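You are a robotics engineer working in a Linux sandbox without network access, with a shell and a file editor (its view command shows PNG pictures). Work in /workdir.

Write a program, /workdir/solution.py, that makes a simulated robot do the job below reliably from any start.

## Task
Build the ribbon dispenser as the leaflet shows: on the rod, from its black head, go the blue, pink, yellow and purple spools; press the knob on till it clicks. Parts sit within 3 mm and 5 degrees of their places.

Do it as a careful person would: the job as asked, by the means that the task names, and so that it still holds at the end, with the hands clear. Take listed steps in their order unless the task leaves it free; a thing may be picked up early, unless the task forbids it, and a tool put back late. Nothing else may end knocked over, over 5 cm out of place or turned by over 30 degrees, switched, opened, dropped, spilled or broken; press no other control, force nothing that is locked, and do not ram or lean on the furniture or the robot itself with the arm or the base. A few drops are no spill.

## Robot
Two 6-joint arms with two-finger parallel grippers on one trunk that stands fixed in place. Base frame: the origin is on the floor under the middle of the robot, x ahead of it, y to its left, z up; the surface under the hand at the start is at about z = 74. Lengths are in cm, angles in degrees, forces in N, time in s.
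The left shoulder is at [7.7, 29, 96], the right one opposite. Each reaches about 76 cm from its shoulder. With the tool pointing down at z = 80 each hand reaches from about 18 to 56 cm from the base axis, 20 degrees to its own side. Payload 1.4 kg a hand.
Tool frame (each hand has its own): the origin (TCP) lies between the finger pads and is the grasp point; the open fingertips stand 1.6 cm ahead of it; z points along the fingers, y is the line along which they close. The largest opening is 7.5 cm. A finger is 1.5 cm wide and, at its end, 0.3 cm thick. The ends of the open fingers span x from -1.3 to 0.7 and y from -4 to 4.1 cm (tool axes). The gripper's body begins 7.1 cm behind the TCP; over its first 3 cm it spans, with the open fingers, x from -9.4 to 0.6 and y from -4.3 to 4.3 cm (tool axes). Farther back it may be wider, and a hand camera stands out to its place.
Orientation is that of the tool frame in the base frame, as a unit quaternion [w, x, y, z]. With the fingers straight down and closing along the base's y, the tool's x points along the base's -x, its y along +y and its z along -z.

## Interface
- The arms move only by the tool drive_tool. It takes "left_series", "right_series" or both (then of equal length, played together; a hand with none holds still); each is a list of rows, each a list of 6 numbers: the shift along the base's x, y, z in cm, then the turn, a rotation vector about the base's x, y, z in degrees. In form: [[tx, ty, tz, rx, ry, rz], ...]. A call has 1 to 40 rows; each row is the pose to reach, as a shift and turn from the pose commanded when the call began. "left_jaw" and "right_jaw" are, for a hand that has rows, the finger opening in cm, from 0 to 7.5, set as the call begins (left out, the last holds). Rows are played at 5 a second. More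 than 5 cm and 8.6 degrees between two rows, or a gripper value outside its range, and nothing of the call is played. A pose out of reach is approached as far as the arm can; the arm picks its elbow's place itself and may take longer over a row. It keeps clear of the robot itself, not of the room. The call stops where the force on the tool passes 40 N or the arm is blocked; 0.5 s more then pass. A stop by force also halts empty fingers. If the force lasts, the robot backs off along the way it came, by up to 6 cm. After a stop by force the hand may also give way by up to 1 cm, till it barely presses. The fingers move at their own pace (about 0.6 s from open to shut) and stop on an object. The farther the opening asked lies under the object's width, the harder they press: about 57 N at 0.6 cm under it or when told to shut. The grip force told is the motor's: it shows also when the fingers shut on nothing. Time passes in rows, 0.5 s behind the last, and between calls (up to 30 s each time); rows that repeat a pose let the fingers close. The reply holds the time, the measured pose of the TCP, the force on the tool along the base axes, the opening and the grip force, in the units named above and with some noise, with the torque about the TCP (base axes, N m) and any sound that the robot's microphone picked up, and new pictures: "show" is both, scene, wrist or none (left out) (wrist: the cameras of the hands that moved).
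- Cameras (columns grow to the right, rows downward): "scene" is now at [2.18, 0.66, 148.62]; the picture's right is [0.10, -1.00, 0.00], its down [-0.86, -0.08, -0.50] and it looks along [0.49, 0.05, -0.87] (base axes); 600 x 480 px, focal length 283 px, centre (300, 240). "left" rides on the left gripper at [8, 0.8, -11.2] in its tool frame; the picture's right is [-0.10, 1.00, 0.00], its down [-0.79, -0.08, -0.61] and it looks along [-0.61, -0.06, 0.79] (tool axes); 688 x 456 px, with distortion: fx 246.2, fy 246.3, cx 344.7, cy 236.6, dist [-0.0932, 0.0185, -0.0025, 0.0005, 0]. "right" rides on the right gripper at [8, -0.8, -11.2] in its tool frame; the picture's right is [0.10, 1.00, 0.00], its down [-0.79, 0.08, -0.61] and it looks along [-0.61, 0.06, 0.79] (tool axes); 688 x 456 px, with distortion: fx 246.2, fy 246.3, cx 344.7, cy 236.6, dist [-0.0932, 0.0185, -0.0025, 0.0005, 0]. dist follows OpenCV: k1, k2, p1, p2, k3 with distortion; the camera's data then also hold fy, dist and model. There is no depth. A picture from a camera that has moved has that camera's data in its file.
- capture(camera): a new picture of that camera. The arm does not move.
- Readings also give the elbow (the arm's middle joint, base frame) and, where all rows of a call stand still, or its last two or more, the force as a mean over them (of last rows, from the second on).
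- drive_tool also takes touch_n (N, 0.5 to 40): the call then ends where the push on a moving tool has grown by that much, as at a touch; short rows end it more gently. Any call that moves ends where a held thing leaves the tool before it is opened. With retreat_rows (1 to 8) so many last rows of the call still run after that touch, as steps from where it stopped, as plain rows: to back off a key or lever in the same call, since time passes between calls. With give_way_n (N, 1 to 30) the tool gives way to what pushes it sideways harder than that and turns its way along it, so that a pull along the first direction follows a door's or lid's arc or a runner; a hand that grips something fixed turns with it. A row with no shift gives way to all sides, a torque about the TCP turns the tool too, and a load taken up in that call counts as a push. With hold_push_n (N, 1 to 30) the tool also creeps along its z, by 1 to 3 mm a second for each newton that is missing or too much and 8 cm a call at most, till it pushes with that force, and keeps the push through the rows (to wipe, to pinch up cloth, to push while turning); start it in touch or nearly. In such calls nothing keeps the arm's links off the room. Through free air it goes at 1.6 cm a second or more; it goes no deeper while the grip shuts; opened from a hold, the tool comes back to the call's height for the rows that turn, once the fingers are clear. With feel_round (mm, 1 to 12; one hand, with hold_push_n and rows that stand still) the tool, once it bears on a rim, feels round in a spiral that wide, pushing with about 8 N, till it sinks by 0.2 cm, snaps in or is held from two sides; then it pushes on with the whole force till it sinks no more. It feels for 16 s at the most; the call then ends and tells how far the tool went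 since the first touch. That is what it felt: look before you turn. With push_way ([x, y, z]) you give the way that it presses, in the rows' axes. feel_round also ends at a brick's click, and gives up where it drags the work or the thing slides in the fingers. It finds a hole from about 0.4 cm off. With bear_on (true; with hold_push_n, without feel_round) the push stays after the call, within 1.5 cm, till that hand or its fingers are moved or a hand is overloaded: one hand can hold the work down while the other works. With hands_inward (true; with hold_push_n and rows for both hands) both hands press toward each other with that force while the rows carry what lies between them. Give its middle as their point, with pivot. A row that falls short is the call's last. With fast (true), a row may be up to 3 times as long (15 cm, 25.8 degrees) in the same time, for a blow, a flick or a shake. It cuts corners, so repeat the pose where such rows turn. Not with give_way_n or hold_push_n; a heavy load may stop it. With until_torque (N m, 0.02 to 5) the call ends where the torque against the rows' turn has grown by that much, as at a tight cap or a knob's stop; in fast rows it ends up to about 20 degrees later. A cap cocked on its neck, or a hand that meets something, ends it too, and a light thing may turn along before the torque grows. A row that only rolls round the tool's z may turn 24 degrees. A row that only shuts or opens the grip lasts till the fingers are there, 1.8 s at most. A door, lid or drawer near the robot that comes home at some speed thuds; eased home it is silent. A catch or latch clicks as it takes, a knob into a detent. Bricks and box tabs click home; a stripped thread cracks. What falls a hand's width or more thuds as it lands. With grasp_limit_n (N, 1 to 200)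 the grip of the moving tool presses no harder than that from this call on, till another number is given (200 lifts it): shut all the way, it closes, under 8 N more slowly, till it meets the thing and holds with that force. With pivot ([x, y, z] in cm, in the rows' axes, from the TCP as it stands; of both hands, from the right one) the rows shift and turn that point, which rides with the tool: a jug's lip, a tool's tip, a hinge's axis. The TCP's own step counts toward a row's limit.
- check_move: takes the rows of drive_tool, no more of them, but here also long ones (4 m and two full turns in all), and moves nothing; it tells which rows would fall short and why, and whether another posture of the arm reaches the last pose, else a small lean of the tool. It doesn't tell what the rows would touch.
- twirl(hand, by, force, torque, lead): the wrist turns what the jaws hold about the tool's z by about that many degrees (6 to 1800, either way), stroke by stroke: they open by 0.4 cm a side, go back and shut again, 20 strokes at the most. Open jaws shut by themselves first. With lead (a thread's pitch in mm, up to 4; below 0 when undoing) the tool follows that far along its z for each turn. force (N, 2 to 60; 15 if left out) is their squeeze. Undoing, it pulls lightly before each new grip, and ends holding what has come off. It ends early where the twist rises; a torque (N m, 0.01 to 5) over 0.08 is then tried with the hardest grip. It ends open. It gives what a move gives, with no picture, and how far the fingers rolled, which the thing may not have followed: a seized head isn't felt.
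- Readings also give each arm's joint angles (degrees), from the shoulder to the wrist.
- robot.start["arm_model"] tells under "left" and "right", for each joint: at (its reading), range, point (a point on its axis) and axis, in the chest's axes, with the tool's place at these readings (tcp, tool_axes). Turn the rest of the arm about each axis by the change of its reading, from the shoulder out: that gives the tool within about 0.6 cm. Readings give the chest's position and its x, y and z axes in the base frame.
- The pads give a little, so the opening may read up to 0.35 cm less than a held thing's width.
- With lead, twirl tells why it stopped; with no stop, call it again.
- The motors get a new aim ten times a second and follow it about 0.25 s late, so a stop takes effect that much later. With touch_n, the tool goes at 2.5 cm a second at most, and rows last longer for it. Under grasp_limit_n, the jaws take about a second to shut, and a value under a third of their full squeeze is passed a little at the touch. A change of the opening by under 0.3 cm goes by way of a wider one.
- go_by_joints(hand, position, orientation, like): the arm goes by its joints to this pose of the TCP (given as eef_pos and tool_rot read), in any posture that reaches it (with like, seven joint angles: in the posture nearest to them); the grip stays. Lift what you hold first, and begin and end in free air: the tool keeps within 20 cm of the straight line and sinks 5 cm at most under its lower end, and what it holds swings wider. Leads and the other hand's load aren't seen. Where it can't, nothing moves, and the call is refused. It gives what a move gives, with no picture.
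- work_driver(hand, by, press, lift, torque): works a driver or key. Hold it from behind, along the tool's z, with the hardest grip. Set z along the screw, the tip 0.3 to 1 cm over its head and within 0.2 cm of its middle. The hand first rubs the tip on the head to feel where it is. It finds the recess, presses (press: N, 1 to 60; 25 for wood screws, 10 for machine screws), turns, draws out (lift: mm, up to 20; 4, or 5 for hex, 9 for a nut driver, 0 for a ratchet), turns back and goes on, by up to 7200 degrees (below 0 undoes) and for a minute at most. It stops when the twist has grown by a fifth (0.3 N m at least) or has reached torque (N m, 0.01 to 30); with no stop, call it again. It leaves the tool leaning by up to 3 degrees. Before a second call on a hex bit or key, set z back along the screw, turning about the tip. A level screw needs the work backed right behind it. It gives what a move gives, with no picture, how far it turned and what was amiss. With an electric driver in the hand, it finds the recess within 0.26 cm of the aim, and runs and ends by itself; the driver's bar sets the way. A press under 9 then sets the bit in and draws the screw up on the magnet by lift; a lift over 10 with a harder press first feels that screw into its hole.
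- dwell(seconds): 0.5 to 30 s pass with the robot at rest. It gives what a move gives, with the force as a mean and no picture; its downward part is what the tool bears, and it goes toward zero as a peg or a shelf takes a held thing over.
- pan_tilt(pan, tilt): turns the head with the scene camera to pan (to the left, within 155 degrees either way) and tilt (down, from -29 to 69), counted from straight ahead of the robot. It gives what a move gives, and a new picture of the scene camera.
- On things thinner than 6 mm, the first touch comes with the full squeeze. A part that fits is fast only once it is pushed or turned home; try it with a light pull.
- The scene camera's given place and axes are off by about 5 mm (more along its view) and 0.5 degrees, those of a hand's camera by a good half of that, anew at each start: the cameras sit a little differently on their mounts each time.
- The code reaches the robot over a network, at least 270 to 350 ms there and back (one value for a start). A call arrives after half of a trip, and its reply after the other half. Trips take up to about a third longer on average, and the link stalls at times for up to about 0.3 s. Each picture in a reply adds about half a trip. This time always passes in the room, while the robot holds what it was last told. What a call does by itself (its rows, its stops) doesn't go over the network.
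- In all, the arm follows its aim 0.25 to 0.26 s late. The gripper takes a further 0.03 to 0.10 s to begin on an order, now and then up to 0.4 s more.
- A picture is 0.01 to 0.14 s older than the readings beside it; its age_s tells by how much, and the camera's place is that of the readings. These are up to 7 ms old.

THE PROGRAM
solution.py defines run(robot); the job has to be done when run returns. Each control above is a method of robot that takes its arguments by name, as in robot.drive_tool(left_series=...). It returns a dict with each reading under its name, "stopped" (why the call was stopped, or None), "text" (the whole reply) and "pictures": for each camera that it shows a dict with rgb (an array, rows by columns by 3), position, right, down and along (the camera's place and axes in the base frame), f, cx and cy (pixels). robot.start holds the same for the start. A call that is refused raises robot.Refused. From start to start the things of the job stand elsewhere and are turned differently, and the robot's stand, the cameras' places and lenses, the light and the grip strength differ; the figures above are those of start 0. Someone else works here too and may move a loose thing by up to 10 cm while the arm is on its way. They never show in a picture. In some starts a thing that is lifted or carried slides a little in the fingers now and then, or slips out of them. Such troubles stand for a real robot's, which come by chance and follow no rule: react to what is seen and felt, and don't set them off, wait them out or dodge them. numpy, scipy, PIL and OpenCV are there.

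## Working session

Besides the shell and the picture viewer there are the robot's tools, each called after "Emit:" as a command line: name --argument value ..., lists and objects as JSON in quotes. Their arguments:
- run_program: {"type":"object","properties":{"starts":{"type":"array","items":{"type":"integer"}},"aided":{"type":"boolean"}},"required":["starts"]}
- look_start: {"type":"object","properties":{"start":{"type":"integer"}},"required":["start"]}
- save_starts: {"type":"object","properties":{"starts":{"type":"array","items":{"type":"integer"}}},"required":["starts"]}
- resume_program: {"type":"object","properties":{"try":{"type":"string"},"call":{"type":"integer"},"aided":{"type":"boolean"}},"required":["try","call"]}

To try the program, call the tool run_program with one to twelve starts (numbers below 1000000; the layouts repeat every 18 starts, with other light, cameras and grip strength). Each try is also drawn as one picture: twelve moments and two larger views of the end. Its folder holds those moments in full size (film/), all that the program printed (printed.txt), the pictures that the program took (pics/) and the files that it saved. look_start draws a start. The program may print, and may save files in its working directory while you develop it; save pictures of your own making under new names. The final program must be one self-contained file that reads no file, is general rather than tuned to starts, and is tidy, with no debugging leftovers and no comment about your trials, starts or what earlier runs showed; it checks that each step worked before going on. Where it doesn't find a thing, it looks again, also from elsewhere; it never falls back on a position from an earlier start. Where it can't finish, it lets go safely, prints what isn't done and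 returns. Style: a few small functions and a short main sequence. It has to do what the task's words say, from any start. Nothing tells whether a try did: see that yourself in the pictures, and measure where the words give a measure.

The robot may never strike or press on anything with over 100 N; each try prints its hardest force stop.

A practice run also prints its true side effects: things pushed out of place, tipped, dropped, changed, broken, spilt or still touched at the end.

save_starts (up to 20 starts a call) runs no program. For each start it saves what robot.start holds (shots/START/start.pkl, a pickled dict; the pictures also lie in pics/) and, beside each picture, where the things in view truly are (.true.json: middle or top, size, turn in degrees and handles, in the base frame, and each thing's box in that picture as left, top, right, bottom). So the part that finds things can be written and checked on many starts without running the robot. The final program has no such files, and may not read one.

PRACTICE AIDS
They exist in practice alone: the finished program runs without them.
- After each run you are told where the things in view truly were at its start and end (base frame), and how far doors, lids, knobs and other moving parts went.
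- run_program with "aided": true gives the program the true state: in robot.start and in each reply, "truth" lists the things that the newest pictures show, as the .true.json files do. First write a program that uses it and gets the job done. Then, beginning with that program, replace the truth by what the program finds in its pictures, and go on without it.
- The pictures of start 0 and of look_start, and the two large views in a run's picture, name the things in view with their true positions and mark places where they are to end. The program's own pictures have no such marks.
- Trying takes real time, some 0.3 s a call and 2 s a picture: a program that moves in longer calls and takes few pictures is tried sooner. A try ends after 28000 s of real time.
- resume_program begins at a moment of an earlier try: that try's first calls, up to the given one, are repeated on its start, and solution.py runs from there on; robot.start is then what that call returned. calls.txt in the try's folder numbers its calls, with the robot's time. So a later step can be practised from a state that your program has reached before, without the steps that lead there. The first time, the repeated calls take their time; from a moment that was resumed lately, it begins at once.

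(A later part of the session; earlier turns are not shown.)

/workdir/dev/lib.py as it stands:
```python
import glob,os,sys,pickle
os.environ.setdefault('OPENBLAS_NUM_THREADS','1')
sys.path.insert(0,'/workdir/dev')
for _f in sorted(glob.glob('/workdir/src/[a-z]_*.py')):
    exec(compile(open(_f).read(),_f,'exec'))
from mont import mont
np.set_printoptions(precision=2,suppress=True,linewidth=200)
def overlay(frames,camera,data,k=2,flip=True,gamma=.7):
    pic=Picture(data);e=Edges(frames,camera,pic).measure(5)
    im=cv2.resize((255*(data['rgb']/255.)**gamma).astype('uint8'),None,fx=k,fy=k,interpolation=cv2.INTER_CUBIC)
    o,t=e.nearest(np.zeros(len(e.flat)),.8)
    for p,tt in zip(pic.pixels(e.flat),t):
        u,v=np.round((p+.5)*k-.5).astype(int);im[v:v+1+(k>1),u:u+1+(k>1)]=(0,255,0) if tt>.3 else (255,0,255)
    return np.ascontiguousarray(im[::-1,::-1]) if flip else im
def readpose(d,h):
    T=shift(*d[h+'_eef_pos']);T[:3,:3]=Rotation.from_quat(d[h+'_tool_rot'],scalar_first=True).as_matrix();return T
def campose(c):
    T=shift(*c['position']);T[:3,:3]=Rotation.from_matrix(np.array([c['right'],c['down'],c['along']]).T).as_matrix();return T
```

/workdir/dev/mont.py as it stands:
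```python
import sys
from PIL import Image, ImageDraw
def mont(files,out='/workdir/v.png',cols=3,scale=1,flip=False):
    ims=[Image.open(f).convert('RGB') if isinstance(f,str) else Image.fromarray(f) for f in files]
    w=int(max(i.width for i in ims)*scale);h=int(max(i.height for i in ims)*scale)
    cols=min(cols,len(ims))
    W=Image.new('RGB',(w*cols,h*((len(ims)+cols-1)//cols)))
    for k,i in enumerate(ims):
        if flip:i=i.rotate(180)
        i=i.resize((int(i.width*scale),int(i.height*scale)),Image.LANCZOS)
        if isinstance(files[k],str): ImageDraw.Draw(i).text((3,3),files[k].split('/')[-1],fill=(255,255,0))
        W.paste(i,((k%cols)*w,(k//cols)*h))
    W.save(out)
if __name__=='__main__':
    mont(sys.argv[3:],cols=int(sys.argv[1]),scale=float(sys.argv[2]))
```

```bash
cd /workdir && cat src/g_find.py src/h_choose.py
```

```text
# ---------------------------------------------------------------- finding things

def plan_view(job, camera, plane, size, cell):
    """The camera's last picture as laid on a plane: the tint and the place of each cell."""
    ticks = [np.arange(-half, half + cell / 2, cell) for half in size]
    places = apply(plane, np.stack([*np.meshgrid(*ticks, indexing="ij"), np.zeros(list(map(len, ticks)))], -1))
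    seen = apply(inv(camera.pose), places)
    flat, picture = seen[..., :2] / np.maximum(seen[..., 2:], 0.1), job.pictures[camera]
    tints = np.log(picture.sample(np.clip(flat, -3, 3)) + 2) @ TINT
    return np.where(picture.inside(flat)[..., None], tints, np.nan), places


def tint_of(paint):
    return np.log(PAINT[paint]) @ TINT


def likeness(tints, wanted):
    """How much the tints look like the wanted ones, from 0 to 1; shade and glare count less than hue."""
    off, depth = tints - wanted, norm(wanted[..., 1:], axis=-1)
    paler = (off[..., 1:] * unit(wanted[..., 1:])).sum(-1) ** 2
    other_hue = (off[..., 1:] ** 2).sum(-1) - paler
    return np.nan_to_num(np.exp(-0.5 * ((off[..., 0] / 0.3) ** 2 + paler / (0.08 + 0.4 * depth) ** 2
                                        + other_hue / (0.08 + 0.2 * depth) ** 2)))


def find_board(job):
    """Looks for a wooden oblong of the board's size with the table round it."""
    for pan, tilt in ((0, 58), (25, 55), (-25, 55), (0, 42)):
        job.overview(pan, tilt)
        guesses = []
        for yaw in range(-45, 46, 3):
            tints, places = plan_view(job, job.camera, shift(45, 0, TABLE + BOARD_THICK) @ turn(z=yaw), (45, 80), 0.5)
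            warmth = np.nan_to_num(np.clip(tints[..., 1], -0.25, 0.15)).astype(np.float32)
            inner, outer = (cv2.blur(warmth, (137 + rim, 43 + rim)) for rim in (0, 12))
            score = inner - outer
            guesses.append((score.max(), shift(*places.reshape(-1, 3)[score.argmax()]) @ turn(z=yaw)))
        job.scene.put(job.board, job.floor, max(guesses, key=lambda g: g[0])[1], ((1.5, 1.5, 0), (0, 0, 3)))
        job.scene.fit(job.camera, job.pictures[job.camera], [job.board, job.camera])
        if job.board.match > 0.4:
            return
        job.lose(job.board)
    raise Trouble("the board was not found")


def base_guesses(job, camera):
    """Places on the board with two dark slots, as far apart as the base's, and places round its last one."""
    slots = np.zeros((2, 27, 81), np.float32)
    for slot, column in zip(slots, (9, 71)):
        slot[:, column - 8:column + 9], slot[:, column - 2:column + 3] = 1 / 12, -1 / 5
    guesses = []
    for yaw in range(-88, 90, 4):
        tints, places = plan_view(job, camera, job.board.pose @ shift(z=BASE_TOP) @ turn(z=yaw), (32, 32), 0.2)
        light = np.nan_to_num(tints[..., 0], nan=3).astype(np.float32)
        score = np.minimum(*(cv2.filter2D(light, -1, slot) for slot in slots))
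        score *= cv2.blur(likeness(tints, tint_of("beech")), (85, 43)) ** 2
        guesses.append((score.max(), pose_of(places.reshape(-1, 3)[score.argmax()] - BASE_TOP * Z,
                                             (job.board.pose @ turn(z=yaw))[:3, :3].T)))
    return ([max(guesses[first:first + 5], key=lambda g: g[0])[1] for first in range(0, len(guesses), 5)]
            + [job.base.pose @ shift(x, y) for x, y in itertools.product(np.arange(-3, 4, 1.5), repeat=2)])


def rested(job, part, pose):
    """The pose raised or lowered till the part rests on what is under it."""
    points = apply(pose, part.skin)
    above = points.mean(0) + 1000 * Z
    far = cast([job.around, job.board, job.base], above, points - above)[0]
    return shift(z=((far - 1) * (points[:, 2] - above[2])).max(initial=-5)) @ pose


class Search:
    """A search for one part among the colours, on and round the board, that the other things do not explain."""

    def __init__(self, job, camera, part):
        self.job, self.part, self.eye = job, part, camera.place
        tints, places = plan_view(job, camera, job.board.pose @ shift(-6, 0, 1), (23, 46), 0.25)
        self.rays = (places - self.eye).reshape(-1, 3)
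        self.depth, expected = cast([f for f in job.scene.frames if f is not part], self.eye, self.rays)
        off = (tints.reshape(-1, 3) - expected)[norm(expected - tint_of("board"), axis=1) < 0.05]
        self.tints = tints.reshape(-1, 3) - np.nanmedian(np.vstack([off, np.zeros(3)]), 0)
        self.explained = likeness(self.tints, np.where(np.isnan(expected), tint_of("table"), expected))
        paints = {part.shape[0].paint} | ({"white"} if part in job.spools else set())
        own, rival = (np.max([likeness(self.tints, tint_of(paint)) for paint in group], 0)
                      for group in (paints, PAINT.keys() - paints - {"pit", "slot", "steel"}))
        mask = (own > np.maximum(rival, self.explained + 0.05)) & (self.depth > 0.8)
        for colour in set(COLOURS) - paints:
            self.explained = np.maximum(self.explained, likeness(self.tints, tint_of(colour)))
        mask = cv2.morphologyEx(mask.reshape(places.shape[:2]).astype(np.uint8), cv2.MORPH_OPEN, np.ones((3, 3)))
        count, labels = cv2.connectedComponents(cv2.morphologyEx(mask, cv2.MORPH_CLOSE, np.ones((5, 5))))
        cells = np.prod(np.sort(np.ptp(part.shape[0].skin, axis=0))[1:]) * 18
        self.patches = sorted((np.flatnonzero(labels == k) for k in range(1, count)),
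                              key=lambda patch: abs(np.log(len(patch) / cells)))[:5]

    def guesses(self):
        """The odds, pose and patch of each way the part may lie: in its place or holder, or where its colour shows."""
        job, part = self.job, self.part
        yield 1, job.base.pose @ part.home, []
        if part in job.uprights:
            taken = [other.place for other in job.uprights if other is not part]
            holders = [job.board.pose @ shift(HOLDER_X, y, 0.2) for y in HOLDER_YS]
            yield from ((2, pose, []) for pose in holders if norm(taken - pose[:3, 3]) > 2)
        if part is job.rod:
            yield 2, job.board.pose @ shift(*ROD_REST) @ turn(90), []
        middle = part.shape[0].skin.mean(0)
        for patch, rest in itertools.product(self.patches, part.rests):
            ray = np.r_[cv2.minAreaRect(self.rays[patch, :2].astype(np.float32))[0], self.rays[0, 2]]
            x, y, _ = apply(inv(job.board.pose), self.eye + ray)
            odds = (1 if rest is part.rests[0] else 0.7) * (1 if -19 < x < 10 and abs(y) < 37 else 0.4)
            alike = len(part.twins) > 4 and abs(rest[2, 2]) > 0.9
            for move in [shift(x, y) for x in (-1, 0, 1) for y in (-1, 0, 1)] if alike else spins(10):
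                pose = rested(job, part, shift(*self.eye + ray) @ move @ rest @ shift(*-middle))
                along = (apply(pose, middle)[2] - self.eye[2]) / ray[2] - 1
                yield odds, shift(*ray[:2] * along) @ pose, patch

    def fill(self, odds, pose, patch):
        """The odds, times the share of the patch and of the part's outline in which the colours suit the pose."""
        self.job.scene.put(self.part, self.job.board, pose, RESTING, shift(*apply(pose, self.part.skin.mean(0))))
        near = np.flatnonzero(norm(np.cross(unit(self.rays), pose[:3, 3] - self.eye), axis=1)
                              < norm(self.part.skin, axis=1).max())
        depth, expected = cast([self.part], self.eye, self.rays[near])
        own, covered = likeness(self.tints[near], expected), depth < self.depth[near]
        shares = (own / (own + self.explained[near] + 0.02))[covered]
        return odds * shares.sum() / (len(np.union1d(near[covered], patch)) + 20)


def spot(job, camera, part):
    """Looks for the part in the camera's last picture, and tells whether it is there."""
    scene, picture, before, found = job.scene, job.pictures[camera], (part.parent, part.pose), []
    if part is job.base:
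        for pose in base_guesses(job, camera):
            scene.put(part, job.board, pose, RESTING)
            found.append((scene.seek(part, camera, picture) - 0.25, part.pose))
    else:
        search = Search(job, camera, part)
        for odds, pose, patch in sorted(search.guesses(), key=lambda guess: -search.fill(*guess))[:8]:
            search.fill(odds, pose, patch)
            match = scene.seek(part, camera, picture)
            found.append((search.fill(odds, part.pose, patch) * (match - 0.15), part.pose))
    score, pose = max(found, key=lambda f: f[0], default=(0, None))
    part.score = score  # DEV
    parent, pose = (job.board, pose) if score > 0.12 else before
    scene.put(part, parent, pose, RESTING, shift(*apply(pose, part.skin.mean(0))))
    return score > 0.12


def find(job, thing):
    """Looks for a lost thing with the scene camera, and then from near by with the hands' cameras."""
    job.overview()
    job.scene.fit(job.camera, job.pictures[job.camera], [job.camera])
    views = [(thing.place, 0)] if spot(job, job.camera, thing) else []
    views += [(apply(job.board.pose, (x, y, 0)), yaw) for x, yaw in ((0, 0), (-10, 40)) for y in (-20, 20, -3, 3)]
    for place, yaw in views:
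        arm = job.left if place[1] > job.board.place[1] else job.right
        job.other(arm).park()
        watch(job, arm, [place], -yaw * arm.sign, 55, 25)
        job.look(arm)
        if spot(job, arm.camera, thing):
            job.scene.fit(arm.camera, job.pictures[arm.camera])
            return
    if job.is_lost(thing):
        raise Trouble(f"the {thing.name} was not found")


def survey(job):
    """Finds the board and all that lies on it, and lets each hand see how its readings are off."""
    find_board(job)
    for thing in [job.base, *job.parts]:
        spot(job, job.camera, thing)
    job.scene.fit(job.camera, job.pictures[job.camera])
    for arm in job.arms:
        for y, yaw in ((8, 50), (18, 0)):
            watch(job, arm, [apply(job.board.pose, (0, y * arm.sign, 0))], -yaw * arm.sign, 50, 29)
            job.look(arm)
        for thing in [job.base, *job.parts]:
            if job.is_lost(thing) or (thing.shown > 40 and (thing.place - job.board.place)[1] * arm.sign > 0):
                spot(job, arm.camera, thing)
        job.scene.fit(arm.camera, job.pictures[arm.camera])
        arm.park()
# ---------------------------------------------------------------- choosing poses

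Hold = collections.namedtuple("Hold", "cost pose arm grip")


def drawn_up(pose, far):
    """The tool drawn upward as far as that goes without moving along the line on which the fingers close."""
    return shift(*far * unit(Z - pose[2, 1] * pose[:3, 1])) @ pose


def best_pose(job, arm, options, widths, way, ignore=(), extra=lambda pose: 0):
    """Of the (cost, pose) options, the best for which the arm has reach and room all the way; None if there is none."""
    reached = []
    for cost, pose in options:
        margin = arm.reach(pose) if pose[2, 2] < -0.3 else -1
        if margin > 0.5:
            margin = min(margin, arm.reach(way(pose)[-1]) + 2)
            reached += [(cost + 3 * np.exp(-margin / 4), pose)] * int(margin > 0.5)
    best = None
    for cost, pose in sorted(reached, key=lambda option: option[0]):
        if best and cost >= best[0]:
            break
        room = job.room(arm, pose, widths[0], ignore)
        if room > 0.3 and not (best and cost + 6 * np.exp(-1.5 * room) >= best[0]):
            room = min(job.room(arm, stop, width, ignore) for stop in [pose, *way(pose)] for width in widths)
            cost += 6 * np.exp(-1.5 * room) + extra(pose)
            if room > 0.3 and (not best or cost < best[0]):
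                best = cost, pose
    return best


def hidden(job, arm, pose, places, ignore=()):
    """The share of the places that the hand's camera would not see from that pose of the tool."""
    eye = (pose @ arm.camera.local)[:3, 3]
    others = [frame for frame in job.scene.frames if not any(frame.rides_on(f) for f in (arm.tool, *ignore))]
    return np.mean(cast(others, eye, np.array(places) - eye)[0] < 0.97)


def watch(job, arm, places, yaw, dip, distance):
    """Takes the hand's camera to where it sees the places, about from that way and that far."""
    def drawback(pose):
        return 2 * np.exp(-job.room(arm, pose, 0, slack=1.0)) + 4 * hidden(job, arm, pose, places)

    options = []
    for turned, dipped, farther, (below, aside) in itertools.product(
            range(-45, 46, 15), (-12, 0, 12, 24), (0, 3, 6, 10, 16), ((14, 0), (26, 0), (8, 28), (8, -28))):
        view = turn(z=yaw + turned) @ turn(y=90 + dip + dipped) @ turn(z=90)
        camera = shift(*np.mean(places, 0)) @ view @ shift(z=-distance - farther) @ turn(-below) @ turn(y=aside)
        options.append((abs(turned) / 30 + abs(dipped) / 25 + farther / 6 + abs(aside) / 60 + abs(below - 14) / 40,
                        camera @ inv(arm.camera.local)))
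    best = best_pose(job, arm, options, [0.6], lambda pose: [shift(z=-1) @ pose], extra=drawback)
    if not best:
        raise Trouble(f"the {arm.side} hand has no place to look from")
    arm.travel(best[1], jaw=0.6)


def holds(job, part, pose, ways, aside=np.zeros(3), slant=0.8, letting_go=False):
    """The best way for each hand and grip to hold the part at that pose, coming down that far aside of it."""
    def way(tool):
        return [drawn_up(tool, 2), *(shift(*aside * share) @ tool for share in (0.2, 0.5, 1) if aside.any()),
                shift(*aside) @ drawn_up(tool, 5)]

    ignore = (part, job.right.tool, job.left.tool, *job.seated(job.spools if part in job.spools else []))
    found, middle = {}, [apply(pose, part.skin.mean(0))]
    for arm, grip in ways:
        tools = [pose @ twin @ (grip.let_go if letting_go else np.eye(4)) @ grip.tool for twin in part.twins]
        options = [(grip.cost + 2 * abs(tool[2, 1]), tool) for tool in tools if abs(tool[2, 1]) < slant]
        best = best_pose(job, arm, options, (grip.width - 0.3, grip.width + 1.6), way, ignore,
                         lambda tool: 0.7 * hidden(job, arm, tool, middle, ignore))
        if best:
            found[arm, grip] = Hold(*best, arm, grip)
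    return found


def stopover(job, part, starts, ends):
    """Where to lay the part down for a new grip: the holds to pick it, to lay it down and to take it again."""
    best, others = (np.inf,), [thing for thing in [job.board, job.base, *job.parts] if thing is not part]
    places = sorted((apply(job.board.pose, (x, y, 0)) for x in (-6.5, -3.5, 0.5, 4) for y in range(-30, 31, 3)),
                    key=lambda place: norm(place - part.place) + norm(place - job.base.place) / 2)
    tried, least = 0, sum(min((hold.cost for hold in found.values()), default=0) for found in (starts, ends))
    for place, rest, yaw in itertools.product(places, part.rests, spins(30)):
        pose = rested(job, part, shift(*place) @ yaw @ rest @ shift(*-part.skin.mean(0)))
        points = apply(pose, part.skin)
        level = np.c_[points[:, :2], np.full(len(points), place[2] + 1.1)]
        if ((np.abs(apply(inv(job.board.pose), level)) > (10, 33.5, 2)).any()
                or min(gap(thing, thing.pose, level, pose, 1.0) for thing in others) < 0):
            continue
        firsts = holds(job, part, pose, starts, slant=0.2, letting_go=True)
        seconds = firsts and holds(job, part, pose, ends, slant=0.2)
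        for (a, down), (b, up) in itertools.product(firsts.items(), seconds.items()):
            cost = starts[a].cost + down.cost + up.cost + ends[b].cost + 6 * (not same_pinch(down, up))
            best = min(best, (cost, starts[a], down, up, ends[b]), key=lambda way: way[0])
        tried += bool(seconds)
        if best[0] < least + 1 + tried / 5:
            break
    if len(best) == 1:
        raise Trouble(f"there is no way to grip the {part.name}")
    return best[1:]


def same_pinch(a, b):
    """Whether one hold turns into the other by a swing about the line on which the fingers close."""
    return a.arm is b.arm and angle(a.pose[:3, 1], b.pose[:3, 1]) < 25
```

```bash
cd /workdir && cat src/i_handle.py src/k_main.py
```

```text
# ---------------------------------------------------------------- handling parts

def nearest(part, goal):
    """Of the poses in which the part looks as it does at the goal, the one that takes the least turn."""
    now = part.pose
    pose = max((goal @ twin for twin in part.twins), key=lambda twin: np.sum(twin[:3, :3] * now[:3, :3]))
    return pose @ turn(z=swing(pose[:3, 0], now[:3, 0], pose[:3, 2])) if len(part.twins) > 4 else pose


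def miss(part, goal):
    """The shift and turn that would take the part to the goal."""
    return between(part.pose, nearest(part, goal))


def is_at(part, goal, length, degrees):
    off = miss(part, goal)
    return norm(off[:3]) < length and norm(off[3:]) < degrees


def is_missing(part):
    return part.match < 0.22 and lacks(part)


def close_on(job, part, hold, rises):
    """Brings the open fingers round the part, looking on the way, and shuts them."""
    arm, planned = hold.arm, part.pose
    for rise in (*rises, None):
        job.look(arm, part)
        off = between(planned, part.pose)
        if is_missing(part):
            job.lose(part)
        if norm(off[:3]) > 1.0 or norm(off[3:]) > 14 or job.is_lost(part):
            raise Trouble(f"the {part.name} is no longer where it was")
        goal = drawn_up(part.pose @ inv(planned) @ hold.pose, rise or 0)
        if arm.reach(goal) < -0.5:
            raise Trouble(f"the {part.name} is out of reach")
        if norm(goal[:3, 3] - arm.tool.place) > 0.12:
            arm.move(goal, 0.7, exact=not rise)
    if norm(goal[:3, 3] - arm.tool.place) < 0.6:
        arm.grip(0)
    if abs(arm.width - hold.grip.width + 0.2) > 0.55:
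        arm.grip(hold.grip.width + 1.6)
        if part.parent is job.board:
            job.lose(part)
        raise Trouble(f"the fingers missed the {part.name}")
    centred = shift(*arm.tool.pose[:3, 1] * ((arm.tool.place - goal[:3, 3]) @ arm.tool.pose[:3, 1]))
    job.scene.put(part, arm.tool, centred @ part.pose, ((0.15, 0.08, 0.15), (0.7, 3, 0.7)), arm.tool.pose)
    arm.held, arm.hold, part.pinched = part, hold._replace(pose=arm.tool.pose), arm.width


def pick(job, part, hold):
    if hold.arm.held is not part:
        job.other(hold.arm).park()
        hold.arm.travel(drawn_up(hold.pose, 5), jaw=hold.grip.width + 1.6)
        close_on(job, part, hold, [0])


def carry(job, arm, goal):
    """Takes the held part to a pose of the tool, and sees how it sits in the fingers there."""
    arm.travel(goal)
    job.scene.loosen(arm.held, ((0.25, 0.02, 0.25), (0.2, 5, 0.2)), arm.tool.pose)
    job.look(arm, arm.held)
    if is_missing(arm.held):
        raise Trouble(f"the {arm.held.name} is not seen in the fingers")


def guide(arm, goal, free=False, sway=0.0, pivot=0.0):
    """Moves the held part straight to the goal; with sway, it rocks by so many degrees on the way."""
    tool = nearest(arm.held, goal) @ inv(arm.held.local)
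    if sway:
        arm.wriggle(tool, sway, pivot)
    arm.move(tool, 0.5, exact=True, free=free)


def align(job, arm, frame, local, length, degrees, eyes=None, free=True):
    """Moves the held part to a pose in that frame, again and again till the hands' cameras show it there."""
    part = arm.held
    for _ in range(4):
        guide(arm, frame.pose @ local, free)
        job.scene.loosen(part, ((0.05, 0.02, 0.05), (0.2, 1, 0.2)), arm.tool.pose)
        for eye in eyes or [arm]:
            job.look(eye, *([part] if eye is arm else [arm.tool, part]))
        if is_at(part, frame.pose @ local, length, degrees):
            break


def release(arm):
    """Opens the fingers a little, and leaves the part on what is under it."""
    arm.let_go()
    arm.grip(arm.width + 1.3)


def withdraw(arm):
    arm.clear = drawn_up(arm.tool.pose, 5)
    arm.move(arm.clear, 0.6)


def regrip(job, part, first, down, up):
    """Picks the part up, lays it down in another way and takes it again."""
    lying, arm = down.pose @ inv(down.grip.tool), down.arm
    pick(job, part, first)
    carry(job, arm, shift(z=2) @ down.pose)
    align(job, arm, job.floor, shift(z=0.5) @ lying, 0.4, 4)
    guide(arm, lying)
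    release(arm)
    job.scene.put(part, job.board, lying @ inv(down.grip.let_go), (0.3, 4))
    if same_pinch(down, up):
        arm.move(up.pose, 1.2)
        close_on(job, part, up, [])
    else:
        withdraw(arm)
        pick(job, part, up)


def fetch(job, part, home, rise, aside=0.0, arms=None):
    """Takes the part to that far above and to the left of a place in the base, and tells which hand holds it."""
    for thing in (job.base, part):
        if job.is_lost(thing):
            find(job, thing)
    planned = job.base.pose
    starts = ({(arm, arm.hold.grip): arm.hold for arm in job.arms if arm.held is part}
              or holds(job, part, part.pose, itertools.product(job.arms, part.grips)))
    ends = holds(job, part, planned @ home, itertools.product(arms or job.arms, part.grips), aside * planned[:3, 1])
    if not (starts and ends):
        raise Trouble(f"no hand has room for the {part.name}")
    both = min((key for key in starts if key in ends), key=lambda key: starts[key].cost + ends[key].cost, default=None)
    if both:
        pick(job, part, starts[both])
        end = ends[both]
    else:
        *way, end = stopover(job, part, starts, ends)
        regrip(job, part, *way)
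    end.arm.bound_for = [end.pose]
    carry(job, end.arm, job.base.pose @ shift(0, aside, rise) @ inv(planned) @ end.pose)
    return end.arm


def take_hold(job, part, ways):
    """Grips a part where it sits, and tells with which hand."""
    hold = min(holds(job, part, part.pose, ways).values(), key=lambda hold: hold.cost, default=None)
    if not hold:
        raise Trouble(f"no hand has room for the {part.name}")
    pick(job, part, hold)
    return hold.arm


def back_off(arm):
    """Takes the hand back to where it last was in free air; the fingers keep only what they carry."""
    if not arm.held:
        arm.grip(arm.width + 1.0)
    arm.move(drawn_up(arm.tool.pose, 3) if arm.clear is None else arm.clear, 0.5)


def put_back(job, arm):
    """Lays the held part down where the hand took it."""
    arm.travel(drawn_up(arm.hold.pose, 3))
    arm.play(arm.line(arm.hold.pose, 0.3), touch_n=8)
    release(arm)
    withdraw(arm)
# ---------------------------------------------------------------- the whole job

def recover(job, keep):
    """Gets both hands clear after a step went wrong; unless told to keep it, a hand lays down what it holds."""
    for arm in job.arms:
        with contextlib.suppress(Trouble, job.robot.Refused):
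            back_off(arm)
        with contextlib.suppress(Trouble, job.robot.Refused):
            if arm.held and not keep:
                put_back(job, arm)
            arm.park()


def persist(job, task, *arguments):
    """Tries a task several times, and tells whether it worked."""
    for keep in (True, True, False, True, True, False):
        try:
            task(job, *arguments)
            return True
        except (Trouble, job.robot.Refused) as trouble:
            print(f"{task.__name__}: {trouble}")
            recover(job, keep)
    return False


def run(robot):
    job = Job(robot)
    steps = [("finding the kit", survey),
             *((f"the {side} upright", set_upright, part) for side, part in zip(("right", "left"), job.uprights)),
             *((f"the {part.name}", set_spool, part) for part in job.spools),
             ("the spools' spacing", space_spools),
             ("the rod", set_rod, job.rod),
             ("the knob", set_knob, job.knob),
             ("the spools' spacing on the rod", space_spools),
             ("the handle", set_handle, job.handle),
             ("the last check of the spools", space_spools)]
    while steps and persist(job, *steps[0][1:]):
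        steps.pop(0)
    recover(job, keep=False)
    print("Not done: " + ", ".join(name for name, *_ in steps) if steps else "The dispenser is built.")
```

```bash
cd /workdir && cat src/j_steps.py; cat dev/dbg.py dev/go dev/build
```

```text
# ---------------------------------------------------------------- the leaflet's steps

SLIDING = grips(5.2, shift(z=-0.2), (108, 100, 116, 92, 124), 1.15)  # these touch neither neighbour of a spool


def unsettle(job, share=1.0):
    """Allows for a touch: the base slides, the uprights lean in their slots, and other parts slide between them."""
    job.scene.loosen(job.base, (np.array([0.15, 0.3, 0]) * share, (0, 0, share)))
    for part in job.seated(job.parts):
        if part in job.uprights:
            job.scene.loosen(part, ((0.02, 0, 0.01), (2.5 * share, 0.1, 0.3)), part.pose @ shift(z=0.7))
        else:
            job.scene.loosen(part, ((0.01, 0.2 * share, 0.01), 0.3), job.base.pose @ shift(*part.local[:3, 3]))


def seat(job, part, y=None):
    """Notes that the part sits where the other parts hold it: in its place, or slid along to that y."""
    slid = shift() if y is None else shift(y=y - part.home[1, 3])
    job.scene.put(part, job.base, job.base.pose @ slid @ part.home, (0.03, 0.3))


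def stand_by(job, arm, places, yaw, dip, *unsure):
    """Lets a free hand look at places of the base, from the front turned by yaw."""
    watch(job, arm, apply(job.base.pose, places), rotvec(job.base.pose)[2] + yaw, dip, 21)
    job.look(arm, job.base, *unsure)


def check(job, part, home, length, degrees):
    if is_missing(part) or not is_at(part, job.base.pose @ home, length, degrees):
        raise Trouble(f"the {part.name} is not where it should be")


def leave(job, arm, eyes, home, length):
    """Lets go of the part, draws the hand away, and sees that the part has stayed in its place."""
    part = arm.held
    release(arm)
    withdraw(arm)
    job.scene.put(part, job.board, job.base.pose @ home, (0.12, 1.5))
    unsettle(job, 0.6)
    job.look(eyes, job.base, part)
    check(job, part, home, length, 6)
    seat(job, part, (inv(job.base.pose) @ part.pose)[1, 3] if part not in job.uprights else None)


def dip_in(job, arm, depth):
    """Sweeps a corner of the upright's foot inward into its slot, then along it till the whole foot drops in."""
    part, side = arm.held, -np.sign(arm.held.home[1, 3])
    rim = part.home @ shift(z=BASE_TOP - SLOT_FLOOR)
    end = 1 if arm.reach(job.base.pose @ rim @ shift(0.35) @ turn(y=4) @ inv(part.local)) > 2 else -1
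    tipped = turn(-3 * side, 4 * end)
    align(job, arm, job.base, rim @ shift(-0.5 * end, -0.3 * side, 0.6) @ tipped, 0.15, 0.8, [arm, job.other(arm)])
    for x, y, z, sway in ((-0.5, -0.3, 0, 0), (-0.5, 0.65, -depth, 0.6), (0.35, 0.15, 0.03 - depth, 0.6)):
        guide(arm, job.base.pose @ rim @ shift(x * end, y * side, z) @ tipped, sway=sway, pivot=UPRIGHT_TOP)
    guide(arm, job.base.pose @ rim @ shift(0.25 * end, 0, -0.7), sway=0.6, pivot=UPRIGHT_TOP)
    unsettle(job)
    job.scene.loosen(part, ((0.05, 0.02, 0.05), (0.2, 2.5, 0.2)), arm.tool.pose)
    job.look(job.other(arm), job.base, part)
    return miss(part, job.base.pose @ rim)[2] > 0.38


def set_upright(job, part):
    arm = fetch(job, part, part.home, 3.5)
    helper = job.other(arm)
    stand_by(job, helper, apply(part.home, [(x, -0.6 * arm.sign, 2.5) for x in (-2.5, 0, 2.5)]), 60 * arm.sign, 35, part)
    align(job, arm, job.base, shift(z=2.7) @ part.home, 0.35, 1.5, [arm, helper])
    if not any(dip_in(job, arm, depth) for depth in (0.08, 0.22, -0.05)):
        raise Trouble("the upright does not go into its slot")
    align(job, arm, job.base, shift(z=0.1) @ part.home, 0.4, 4, [helper], free=False)
    check(job, part, part.home, 0.6, 6)
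    leave(job, arm, helper, part.home, 0.35)


def set_spool(job, part):
    """Lowers a spool into the free end of the cradle and slides it left; the pink one pushes the blue one home."""
    y = np.interp(part.home[1, 3], SPOOL_YS[:0:-1], (-4.15, -1.4, 1.55))
    seated = job.seated([spool for spool in job.spools if spool is not part])
    home, beside = shift(y=y - part.home[1, 3]) @ part.home, min((spool.local[1, 3] for spool in seated), default=SLOT_Y)
    aside = np.clip(beside - SPOOL_WIDE - 0.7, -4.25, y) - y
    above = max(aside, -3.6 - y)
    arm = fetch(job, part, home, 7.8, above)
    align(job, arm, job.base, shift(y=above, z=5.8) @ home, 0.3, 2)
    if above > aside:
        align(job, arm, job.base, shift(y=aside, z=5.5) @ home, 0.15, 1.5)
    align(job, arm, job.base, shift(y=aside, z=0.45) @ home, 0.3, 2)
    check(job, part, shift(y=aside, z=0.45) @ home, 0.7, 8)
    guide(arm, job.base.pose @ shift(z=0.15) @ home)
    for count, pushed in enumerate(seated[::-1], 1):
        seat(job, pushed, max(pushed.local[1, 3], y + count * SPOOL_WIDE))
    leave(job, arm, arm, home, 0.7)


def gauge(job, camera, spool):
    """Where along the cradle a spool sits, from where its colour ends toward the middle."""
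    y, eye = spool.home[1, 3], apply(inv(job.base.pose), camera.place)
    phases = np.arctan2(eye[2] - CRADLE_Z, eye[0]) + np.linspace(-0.3, 0.7, 24)[:, None]
    band = 2.55 * np.cos(phases), y - np.sign(y) * np.linspace(0, 2.8, 140), CRADLE_Z + 2.55 * np.sin(phases)
    seen = apply(inv(camera.pose) @ job.base.pose, np.stack(np.broadcast_arrays(*band), -1))
    colours = job.pictures[camera].sample(seen[..., :2] / seen[..., 2:]).mean(0)
    own, neighbour = colours[:25].mean(0), colours[-25:].mean(0)
    if angle((np.log(own + 2) @ TINT)[1:], tint_of(spool.shape[0].paint)[1:]) > 35:
        raise Trouble(f"the {spool.name} is not seen in its place")
    share = (colours ** 1.4 @ np.linalg.pinv([own ** 1.4, neighbour ** 1.4, np.ones(3)]))[:, 0]
    return y - np.sign(y) * (2.8 * np.mean(share > 0.5) - SPOOL_WIDE / 2)


def space_spools(job):
    """Slides the inner spools, and with them the outer ones, till all four are seen in their places."""
    for attempt in range(4):
        job.left.park()
        unsettle(job)
        stand_by(job, job.right, [(-2, y, 7) for y in SPOOL_YS], 0, 40, *job.uprights)
        ys = np.array([gauge(job, job.right.camera, spool) for spool in job.spools])
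        for spool, y in zip(job.spools, ys):
            seat(job, spool, y)
        offs = (ys - SPOOL_YS) * np.sign(SPOOL_YS)
        offs[[0, 3]] = np.minimum(offs[[0, 3]], 0)
        if max(abs(offs)) < 0.13 + 0.03 * attempt:
            return
        outer, inner, side = (0, 1, 1) if abs(offs).argmax() < 2 else (3, 2, -1)
        spool = job.spools[inner]
        arm = take_hold(job, spool, itertools.product(job.arms, SLIDING))
        job.scene.put(spool, arm.tool, job.base.pose @ shift(y=offs[inner] * side) @ spool.home, (0.02, 0.1))
        for beyond in (0.22 * (offs[outer] < -0.1), 0, 0):
            guide(arm, job.base.pose @ shift(y=beyond * side) @ spool.home, free=True)
        release(arm)
        seat(job, spool)
        withdraw(arm)
    raise Trouble("the spools do not stay in their places")


def mouth(job, upright):
    """Where the rod enters an upright; z runs along the line through both holes."""
    right, left = (apply(part.pose, HOLE_Z * Z) for part in job.uprights)
    way = unit(right - left)
    return pose_of(apply(upright.pose, HOLE_Z * Z) - 0.5 * way, [np.cross(Z, way), Z, way])


def feed(job, upright, depth, sway=0.0):
    """Moves the rod's tip to that depth in an upright's hole, and tells where in the hole it is then seen."""
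    goal = mouth(job, upright) @ shift(z=depth - ROD_END)
    goal = goal @ shift(z=min((inv(job.base.pose) @ goal)[1, 3] - HEAD_Y, 0))
    guide(job.left, goal, free=depth < 0 and upright is job.uprights[1], sway=sway)
    unsettle(job)
    for eye in (job.right, job.left):
        job.look(eye, job.base, *job.uprights)
    tip = apply(inv(mouth(job, upright)) @ job.rod.pose, ROD_END * Z)
    if norm(tip[:2]) > 0.7:
        raise Trouble("the rod is out of line")
    return tip


def thread(job, upright):
    """Takes the rod's thin tip, and then the step behind it, through an upright."""
    tip = -Z
    for attempt in range(6):
        if tip[2] < 0.35:
            for _ in range(3):
                if norm(feed(job, upright, -0.4)[:2]) < 0.15:
                    break
            tip = feed(job, upright, 0.8, 1.8 * (attempt > 0))
        else:
            tip = feed(job, upright, 2.2, 1.6)
        if tip[2] > ROD_END - ROD_STEP + 0.35:
            return
    raise Trouble("the rod does not go through an upright")


def set_rod(job, part):
    fetch(job, part, shift(y=0.5) @ part.home, 0, ROD_END + 1, [job.left])
    for yaw, dip in ((30, 58), (0, 22)):
        stand_by(job, job.right, [(-2.6, SLOT_Y, AXIS_Z), (-0.5, 10, 5.7), (-0.5, 14, 5.7)], yaw, dip, part)
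    align(job, job.left, job.base, shift(y=ROD_END + 0.6) @ part.home, 0.25, 0.8, job.arms)
    job.scene.put(part, job.left.tool, part.pose, (0.02, 0.1))
    thread(job, job.uprights[1])
    stand_by(job, job.right, [(0, -7.2, AXIS_Z), (-2.7, -4, AXIS_Z)], 50, 25)
    thread(job, job.uprights[0])
    feed(job, job.uprights[0], 3)
    check(job, part, part.home, 0.6, 4)
    release(job.left)
    seat(job, part)
    withdraw(job.left)


def press_together(job, force):
    """Lets both hands push toward each other, and ease off again."""
    still = [[0.0] * 6] * 8
    for push in (force, 1):
        job.call("drive_tool", left_series=still, right_series=still, hands_inward=True, hold_push_n=push)
    for arm in job.arms:
        arm.aim, arm.checks = arm.reading.pose, 0


def set_knob(job, part):
    """The right hand presses the knob on while the left one holds the rod by its head."""
    fetch(job, part, part.home, 0, -2.4, [job.right])
    unsettle(job)
    stand_by(job, job.left, [(-2.6, -SLOT_Y, AXIS_Z), (-0.3, KNOB_Y, AXIS_Z)], -15, 22, part, job.rod)
    align(job, job.right, job.base, shift(y=-1.8) @ part.home, 0.3, 1.5, [job.right, job.left])
    take_hold(job, job.rod, itertools.product([job.left], job.rod.grips))
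    guide(job.left, job.base.pose @ job.rod.home)
    seat(job, job.left.let_go())
    job.sounds = ""
    for force, sway in ((7, 0), (10, 1.0), (16, 1.6), (24, 2.2)):
        unsettle(job)
        job.look(job.right, job.base)
        align(job, job.right, job.base, shift(y=-1.45, z=-0.04) @ part.home, 0.1, 1.5)
        guide(job.right, job.base.pose @ shift(y=-0.5, z=-0.04) @ part.home, sway=sway, pivot=ROD_END)
        press_together(job, force)
        if "snap" in job.sounds or "click" in job.sounds:
            break
    else:
        raise Trouble("the knob does not click")
    job.left.grip(job.left.width + 1.3)
    release(job.right)
    seat(job, part)
    for arm in job.arms:
        withdraw(arm)


def on_peg(upright, rise, tilt):
    """The handle's pose in the base with a hole that far above the upright's peg, and tilted about that hole."""
    peg = apply(upright.local, PEG_TOP * Z)
    return shift(*peg + rise * Z) @ turn(tilt) @ shift(0, -np.sign(peg[1]) * SLOT_Y, 0.6)


def set_handle(job, part):
    """Hooks the handle on the peg that leans more, draws that along till the other peg fits, and presses it down."""
    arm = fetch(job, part, part.home, 3.2)
    eyes = [arm, job.other(arm)]
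    unsettle(job)
    stand_by(job, eyes[1], [(-1.2, y, HANDLE_Z) for y in (-SLOT_Y, 0, SLOT_Y)], 0, 22, part, *job.uprights)
    second, first = sorted(job.uprights, key=lambda upright: abs(on_peg(upright, 0, 0)[1, 3]))
    tilt = -4 * np.sign(first.home[1, 3])
    align(job, arm, job.base, on_peg(first, 0.35, tilt), 0.12, 0.8, eyes)
    guide(arm, job.base.pose @ on_peg(first, -0.6, tilt))
    align(job, arm, job.base, on_peg(second, 0.25, tilt), 0.15, 1.2, eyes, free=False)
    guide(arm, job.base.pose @ on_peg(second, -0.7, 0))
    guide(arm, job.base.pose @ shift(z=-0.1) @ part.home)
    unsettle(job)
    job.scene.loosen(part, ((0.2, 0.02, 0.2), (0.2, 4, 0.2)), arm.tool.pose)
    job.look(eyes[1], arm.tool, part, *job.uprights)
    check(job, part, part.home, 0.45, 3)
    leave(job, *eyes, part.home, 0.45)
"""dev hooks: logging, overlays, checkpoints"""
import lib,time,copy
from lib import *
import builtins
import functools
class _U(pickle.Unpickler):
    def find_class(s,m,n):
        if n=='Grip' and s.old:return collections.namedtuple('Grip','a b c d',defaults=(None,)*2)
        return super().find_class(m,n)
def unpickle(path):
    for old in (False,True):
        try:u=_U(open(path,'rb'));u.old=old;r=u.load()
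        except TypeError:continue
        return r
def log_to_file():
    f=open('log.txt','a',buffering=1);real=builtins.print
    def pr(*a,**k):real(*a,**{**k,'file':f})
    lib.print=pr;globals()['print']=pr
    return pr
ST={'n':0,'t':0,'cpu':time.process_time()}
_call=Job.call
def call(self,control,**a):
    r=_call(self,control,**a);ST['n']+=1;ST['t']=r.get('time',ST['t'])
    if r.get('truth'):ST['truth']=r['truth']
    if r.get('pictures'):ST['pic']=r['pictures']
    extra=[l for l in r['text'].splitlines() if not l.startswith(('left_','right_','left joints','right joints','time','chest','head','pictures','truth'))]
    if extra and control!='capture':print(f"  [{ST['n']}]",control,str(extra)[:260])
    return r
Job.call=call
def snap(job,name):
    r,job.robot=job.robot,None;p,job.pictures=job.pictures,{}
    pickle.dump((job,ST['n']),open(name,'wb'));job.robot=r;job.pictures=p
def lite(job):
    return [(job.scene.frames.index(f.parent) if f.parent else None,f.local.copy()) for f in job.scene.frames],job.scene.spread.astype('float32')
def save(job,cam,data,tag):
    im=overlay(job.scene.frames,cam,data,flip=tag!='scene')
    cv2.imwrite(f"o{ST['n']:04d}_{tag}.jpg",im[...,::-1],[cv2.IMWRITE_JPEG_QUALITY,88,cv2.IMWRITE_JPEG_SAMPLING_FACTOR,cv2.IMWRITE_JPEG_SAMPLING_FACTOR_444])
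_look=Job.look
def look(self,arm,*u):
    before=arm.tool.pose;st=lite(self)
    try:_look(self,arm,*u)
    finally:
        save(self,arm.camera,ST['pic'][arm.side],arm.side)
        pickle.dump((st,lite(self)[0],arm.side,[self.scene.frames.index(f) for f in u],ST['pic'][arm.side],ST.get('truth')),open(f"l{ST['n']:04d}.pkl",'wb'))
        print(f"  [{ST['n']}] look {arm.side[0]}",between(before,arm.tool.pose),' '.join(f'{f.name[:4]} {f.shown:.0f}/{f.match:.2f}' for f in [self.board,self.base,*u]))
Job.look=look
def rel(job,f,ref=None):
    T=inv((ref or job.base).pose)@f.pose;return np.r_[T[:3,3],rotvec(T)]
def resume(robot,path):
    job,ST['n']=unpickle(path);job.robot=robot;job.sounds=''
    new=Job(Fake(pickle.load(open('/workdir/shots/0/start.pkl','rb'))))
    for f,g in zip(job.scene.frames,new.scene.frames):
        for a in job.arms:
            if a.held is f and getattr(a,'hold',None) and a.hold.grip in f.grips:a.hold=a.hold._replace(grip=g.grips[f.grips.index(a.hold.grip)])
        f.home,f.twins,f.rests,f.grips=g.home,g.twins,g.rests,g.grips
        if 'hand' not in f.name:f.shape,f.skin=g.shape,g.skin
        for k,v in g.__dict__.items():f.__dict__.setdefault(k,v)
    for a,b in ((job,new),(job.left,new.left),(job.right,new.right)):
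        for k,v in b.__dict__.items():a.__dict__.setdefault(k,v)
    return job
class Fake:
    def __init__(s,start):s.start=start
    def pan_tilt(s,**k):return s.start
def nominal(job,s=0):
    B=job.board.pose
    P=[shift(3.5,0,0),shift(3.5,16.5,.2),shift(3.5,22.5,.2),shift(4.5,-25,1.3),shift(-4,-16,1.3),shift(4.5,-16,1.3),shift(-4,-25,1.3),shift(-5.8,29.5,2)@turn(90),shift(-6,-10,.9),shift(-6,2,.6)]
    if s%18==3:P[8]=shift(-15.4,5,.3)
    if s%18==13:P[9]=shift(-15.2,12.6,0)@turn(z=-4)
    return P
def load_look(run,n,job=None,after=True):
    job=job or pickle.load(open(f'/workdir/runs/{run}/survey.pkl','rb'))[0]
    st,aft,side,u,pic,truth=pickle.load(open(f'/workdir/runs/{run}/l{n:04d}.pkl','rb'))
    for f,(p,l) in zip(job.scene.frames,aft if after else st[0]):f.parent,f.local=(None if p is None else job.scene.frames[p]),l
    job.scene.spread=st[1].astype(float);arm=job.left if side=='left' else job.right
    job.pictures[arm.camera]=Picture(pic)
    return job,arm,pic,[job.scene.frames[k] for k in u],truth

_overview=Job.overview
def overview(self,*a,**k):
    _overview(self,*a,**k)
    if not isinstance(self.robot,Fake):pickle.dump(ST['pic']['scene'],open(f"s{ST['n']:04d}.pkl",'wb'))
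Job.overview=overview

_play=Arm.play
def play(self,commands,jaw=None,**o):
    try:return _play(self,commands,jaw,**o)
    finally:print(f"  [{ST['n']}] {self.side[0]} {sys._getframe(1).f_code.co_name} {len(commands)} t{ST['t']:.0f} lag",between(commands[-1],self.reading.pose),'w%.2f'%self.width,self.force.round(0))
Arm.play=play
def traced(name,after=None):
    f=getattr(lib,name)
    @functools.wraps(f)
    def g(*a,**k):
        print(name,*[getattr(x,'name',getattr(x,'side','')) for x in a]);r=f(*a,**k)
        if after:after(r,*a)
        return r
    setattr(lib,name,g);globals()[name]=g
for _n in ('pick','regrip','find','set_upright','set_spool','watch','space_spools','set_rod','set_knob','set_handle','recover','put_back'):traced(_n)
traced('feed',lambda r,job,*a:print('   tip',a[1:],r,job.base.local[:3,3]))
_gauge=lib.gauge
def gauge(job,cam,s):
    y=_gauge(job,cam,s);ST['g']=ST.get('g',[])[-3:]+[round(float(y),2)]
    if s is job.spools[3]:print('GAUGE',ST['g'],true_state())
    return y
lib.gauge=gauge
traced('spot',lambda r,job,cam,f:print('   ',r,'%.2f'%f.score,rel(job,f,job.board)))
_is_at=lib.is_at
def is_at(part,goal,l,d):
    print('      miss',part.name[:6],miss(part,goal));return _is_at(part,goal,l,d)
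lib.is_at=is_at
_fu=Job.follow_up
def fu(self,cam,f):
    p=f.pose;m=f.match;_fu(self,cam,f);print('  FOLLOW',f.name,'%.0f %.2f %.2f'%(f.shown,m,f.match),between(p,f.pose))
Job.follow_up=fu
def state(job):
    return ' '.join(f"{f.name[:2]}{f.local[1,3]:.2f}" if f not in job.uprights else f"peg{apply(f.local,PEG_TOP*Z)[1]:.2f}" for f in job.seated(job.parts))
def true_state():
    T={t['name']+str(t['centre'][1]>0)*('upright' in t['name']):t['centre'] for t in ST.get('truth') or []};b=T.get('dispenser base',[0,0,0])
    return ' '.join(f"{n[:2] if 'spool' in n[-6:] else n[-5:]}{c[1]-b[1]:.1f}" for n,c in T.items() if abs(c[0]-b[0])<1 and abs(c[1]-b[1])<9)
_persist=lib.persist
def persist(job,task,*a):
    ST['step']=ST.get('step',-1)+1
    if ST['step']<ST.get('skip',0):return True
    if ST['step']>=ST.get('stop',99):return False
    r=_persist(job,task,*a);snap(job,f"step{ST['step']}.pkl")
    print(f"STEP {ST['step']} {task.__name__} {r} call {ST['n']} t{ST['t']:.0f} cpu{time.process_time():.0f}",state(job),'|',true_state())
    return r
lib.persist=persist
def go(robot,run=None,after=None,stop=99,troubles=4):
    """runs the whole job, or resumes behind a step"""
    log_to_file();ST['stop']=stop
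    if run:
        job=resume(robot,run if run.endswith('.pkl') else f'/workdir/runs/{run}/step{after}.pkl');ST['skip']=after+1
        real=lib.Job
        def once(r):lib.Job=real;return job
        lib.Job=once
    _rec=lib.recover
    def rec(job,keep):
        ST['tr']=ST.get('tr',0)+1;snap(job,f"tr{ST['n']}.pkl")
        if ST['tr']>troubles and sys.exc_info()[0]:raise SystemExit
        _rec(job,keep)
    lib.recover=rec
    try:lib.run(robot)
    except SystemExit:print('GAVE UP')
#!/bin/bash
printf 'import sys; sys.path.insert(0,"/workdir/dev")\nimport dbg\ndef run(robot):\n    dbg.go(robot,%s)\n' "$1" > /workdir/solution.py
#!/bin/bash
cd /workdir && python3 - <<'P'
import glob
t='\n\n'.join(open(f).read() for f in sorted(glob.glob('src/[a-z]_*.py')))
t=''.join(l for l in t.splitlines(True) if '# DEV' not in l)
open('solution.py','w').write(t);compile(t,'s','exec');print(t.count('\n'),'lines')
P
```

```bash
cd /workdir && cat dev/lib.py dev/s2 dev/lg dev/p.py; ls runs | tail -12; ls runs/034_start1 | grep -v '^[lo]0' 
```

```text
import glob,os,sys,pickle
os.environ.setdefault('OPENBLAS_NUM_THREADS','1')
sys.path.insert(0,'/workdir/dev')
for _f in sorted(glob.glob('/workdir/src/[a-z]_*.py')):
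    exec(compile(open(_f).read(),_f,'exec'))
from mont import mont
np.set_printoptions(precision=2,suppress=True,linewidth=200)
def overlay(frames,camera,data,k=2,flip=True,gamma=.7):
    pic=Picture(data);e=Edges(frames,camera,pic).measure(5)
    im=cv2.resize((255*(data['rgb']/255.)**gamma).astype('uint8'),None,fx=k,fy=k,interpolation=cv2.INTER_CUBIC)
    o,t=e.nearest(np.zeros(len(e.flat)),.8)
    for p,tt in zip(pic.pixels(e.flat),t):
        u,v=np.round((p+.5)*k-.5).astype(int);im[v:v+1+(k>1),u:u+1+(k>1)]=(0,255,0) if tt>.3 else (255,0,255)
    return np.ascontiguousarray(im[::-1,::-1]) if flip else im
def readpose(d,h):
    T=shift(*d[h+'_eef_pos']);T[:3,:3]=Rotation.from_quat(d[h+'_tool_rot'],scalar_first=True).as_matrix();return T
def campose(c):
    T=shift(*c['position']);T[:3,:3]=Rotation.from_matrix(np.array([c['right'],c['down'],c['along']]).T).as_matrix();return T
#!/bin/bash
# short summary: troubles, follow-ups that moved something, last step and gauge
for r in "$@"; do echo "== $r"; /workdir/dev/sm $r | grep -vE "^==|\[0 0 0 0 0 0\]|heard: snap" | awk '/STEP/{split($0,a," ");s=s" "a[2]":"a[6];l=$0;next} /GAUGE/{g++;G=$0;next} /reach/{if(r++>2)next} {print} END{print s;print l;print g" x "G}'; done
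#!/bin/bash
# lg RUN [from] [to]: compact log
f=/workdir/runs/$1/log.txt
sed -n "${2:-1},${3:-\$}p" $f | sed -E 's/\[ +/[/g; s/ +\]/]/g; s/([^0-9])0\.([0-9])/\1.\2/g; s/-0\.([] ])/0\1/g; s/([0-9])\.([] ])/\1\2/g' | tr -s ' '
import sys; sys.path.insert(0,'/workdir/dev')
from dbg import *
LAY={0:(45,0),1:(55,-10),2:(50,-10),3:(50,0),4:(45,5),5:(55,5),6:(40,5),7:(50,10),8:(45,-5),9:(50,5),10:(40,10),13:(40,10),17:(45,10)}
def mk(s):
    job=Job(Fake(pickle.load(open(f'/workdir/shots/{s}/start.pkl','rb'))))
    job.scene.put(job.board,job.floor,shift(LAY[s][0]-3.5,LAY[s][1],74.6),(0,0))
    for f,p in zip([job.base]+job.parts,nominal(job,s)):job.scene.put(f,job.board,job.board.pose@p,(.1,1))
    for a in job.arms:a.reading.local=shift(26,43*a.sign,96)@DOWN
    return job
def d(h):return f'{h.arm.side[0]} {h.cost:.1f} z{h.pose[:3,2].round(1)}'.replace('0.','.').replace('  ',' ')
if __name__=='__main__':
  for s in map(int,sys.argv[1:]):
    job=mk(s);print('--',s)
    for f,y,a in zip(job.parts,(0,0,-2.65,.15,0,.05,.5,0,0),(0,0,0,-3.3,-.35,.55,15.5,-2.4,0)):
        t=time.time();g=job.base.pose@shift(y=y)@f.home
        arms={'rod':[job.left],'knob':[job.right]}.get(f.name,job.arms)
        st,en=holds(job,f,f.pose,itertools.product(job.arms,f.grips)),holds(job,f,g,itertools.product(arms,f.grips),a*Y)
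        both=sorted((st[k].cost+en[k].cost,f.grips.index(k[1]),d(st[k]),d(en[k])) for k in st if k in en)
        if both:r=both[0][1:]
        elif not st or not en:r=('NONE',len(st),len(en))
        else:
            try:w=stopover(job,f,st,en);r=[d(w[0])]+['%s%.1f'%(h.arm.side[0],h.cost) for h in w[1:]]+[str(apply(inv(job.board.pose),w[1].pose[:3,3])[:2].round(0)),same_pinch(w[1],w[2])]
            except Trouble:r=['NO STOP']
        print(f.name[:3],*r,'%.0fs'%(time.time()-t))
        seat(job,f)
027_start2
027_start3
028_start13
029_start13
030_start3
031_start3
032_start2
033_start2
034_start1
034_start13
034_start2
034_start3
calls.txt
film
film.png
log.txt
pics
printed.txt
s0003.pkl
solution.py
step0.pkl
step1.pkl
step2.pkl
step3.pkl
step4.pkl
step5.pkl
tr187.pkl
tr192.pkl
tr196.pkl
tr200.pkl
tr98.pkl
```

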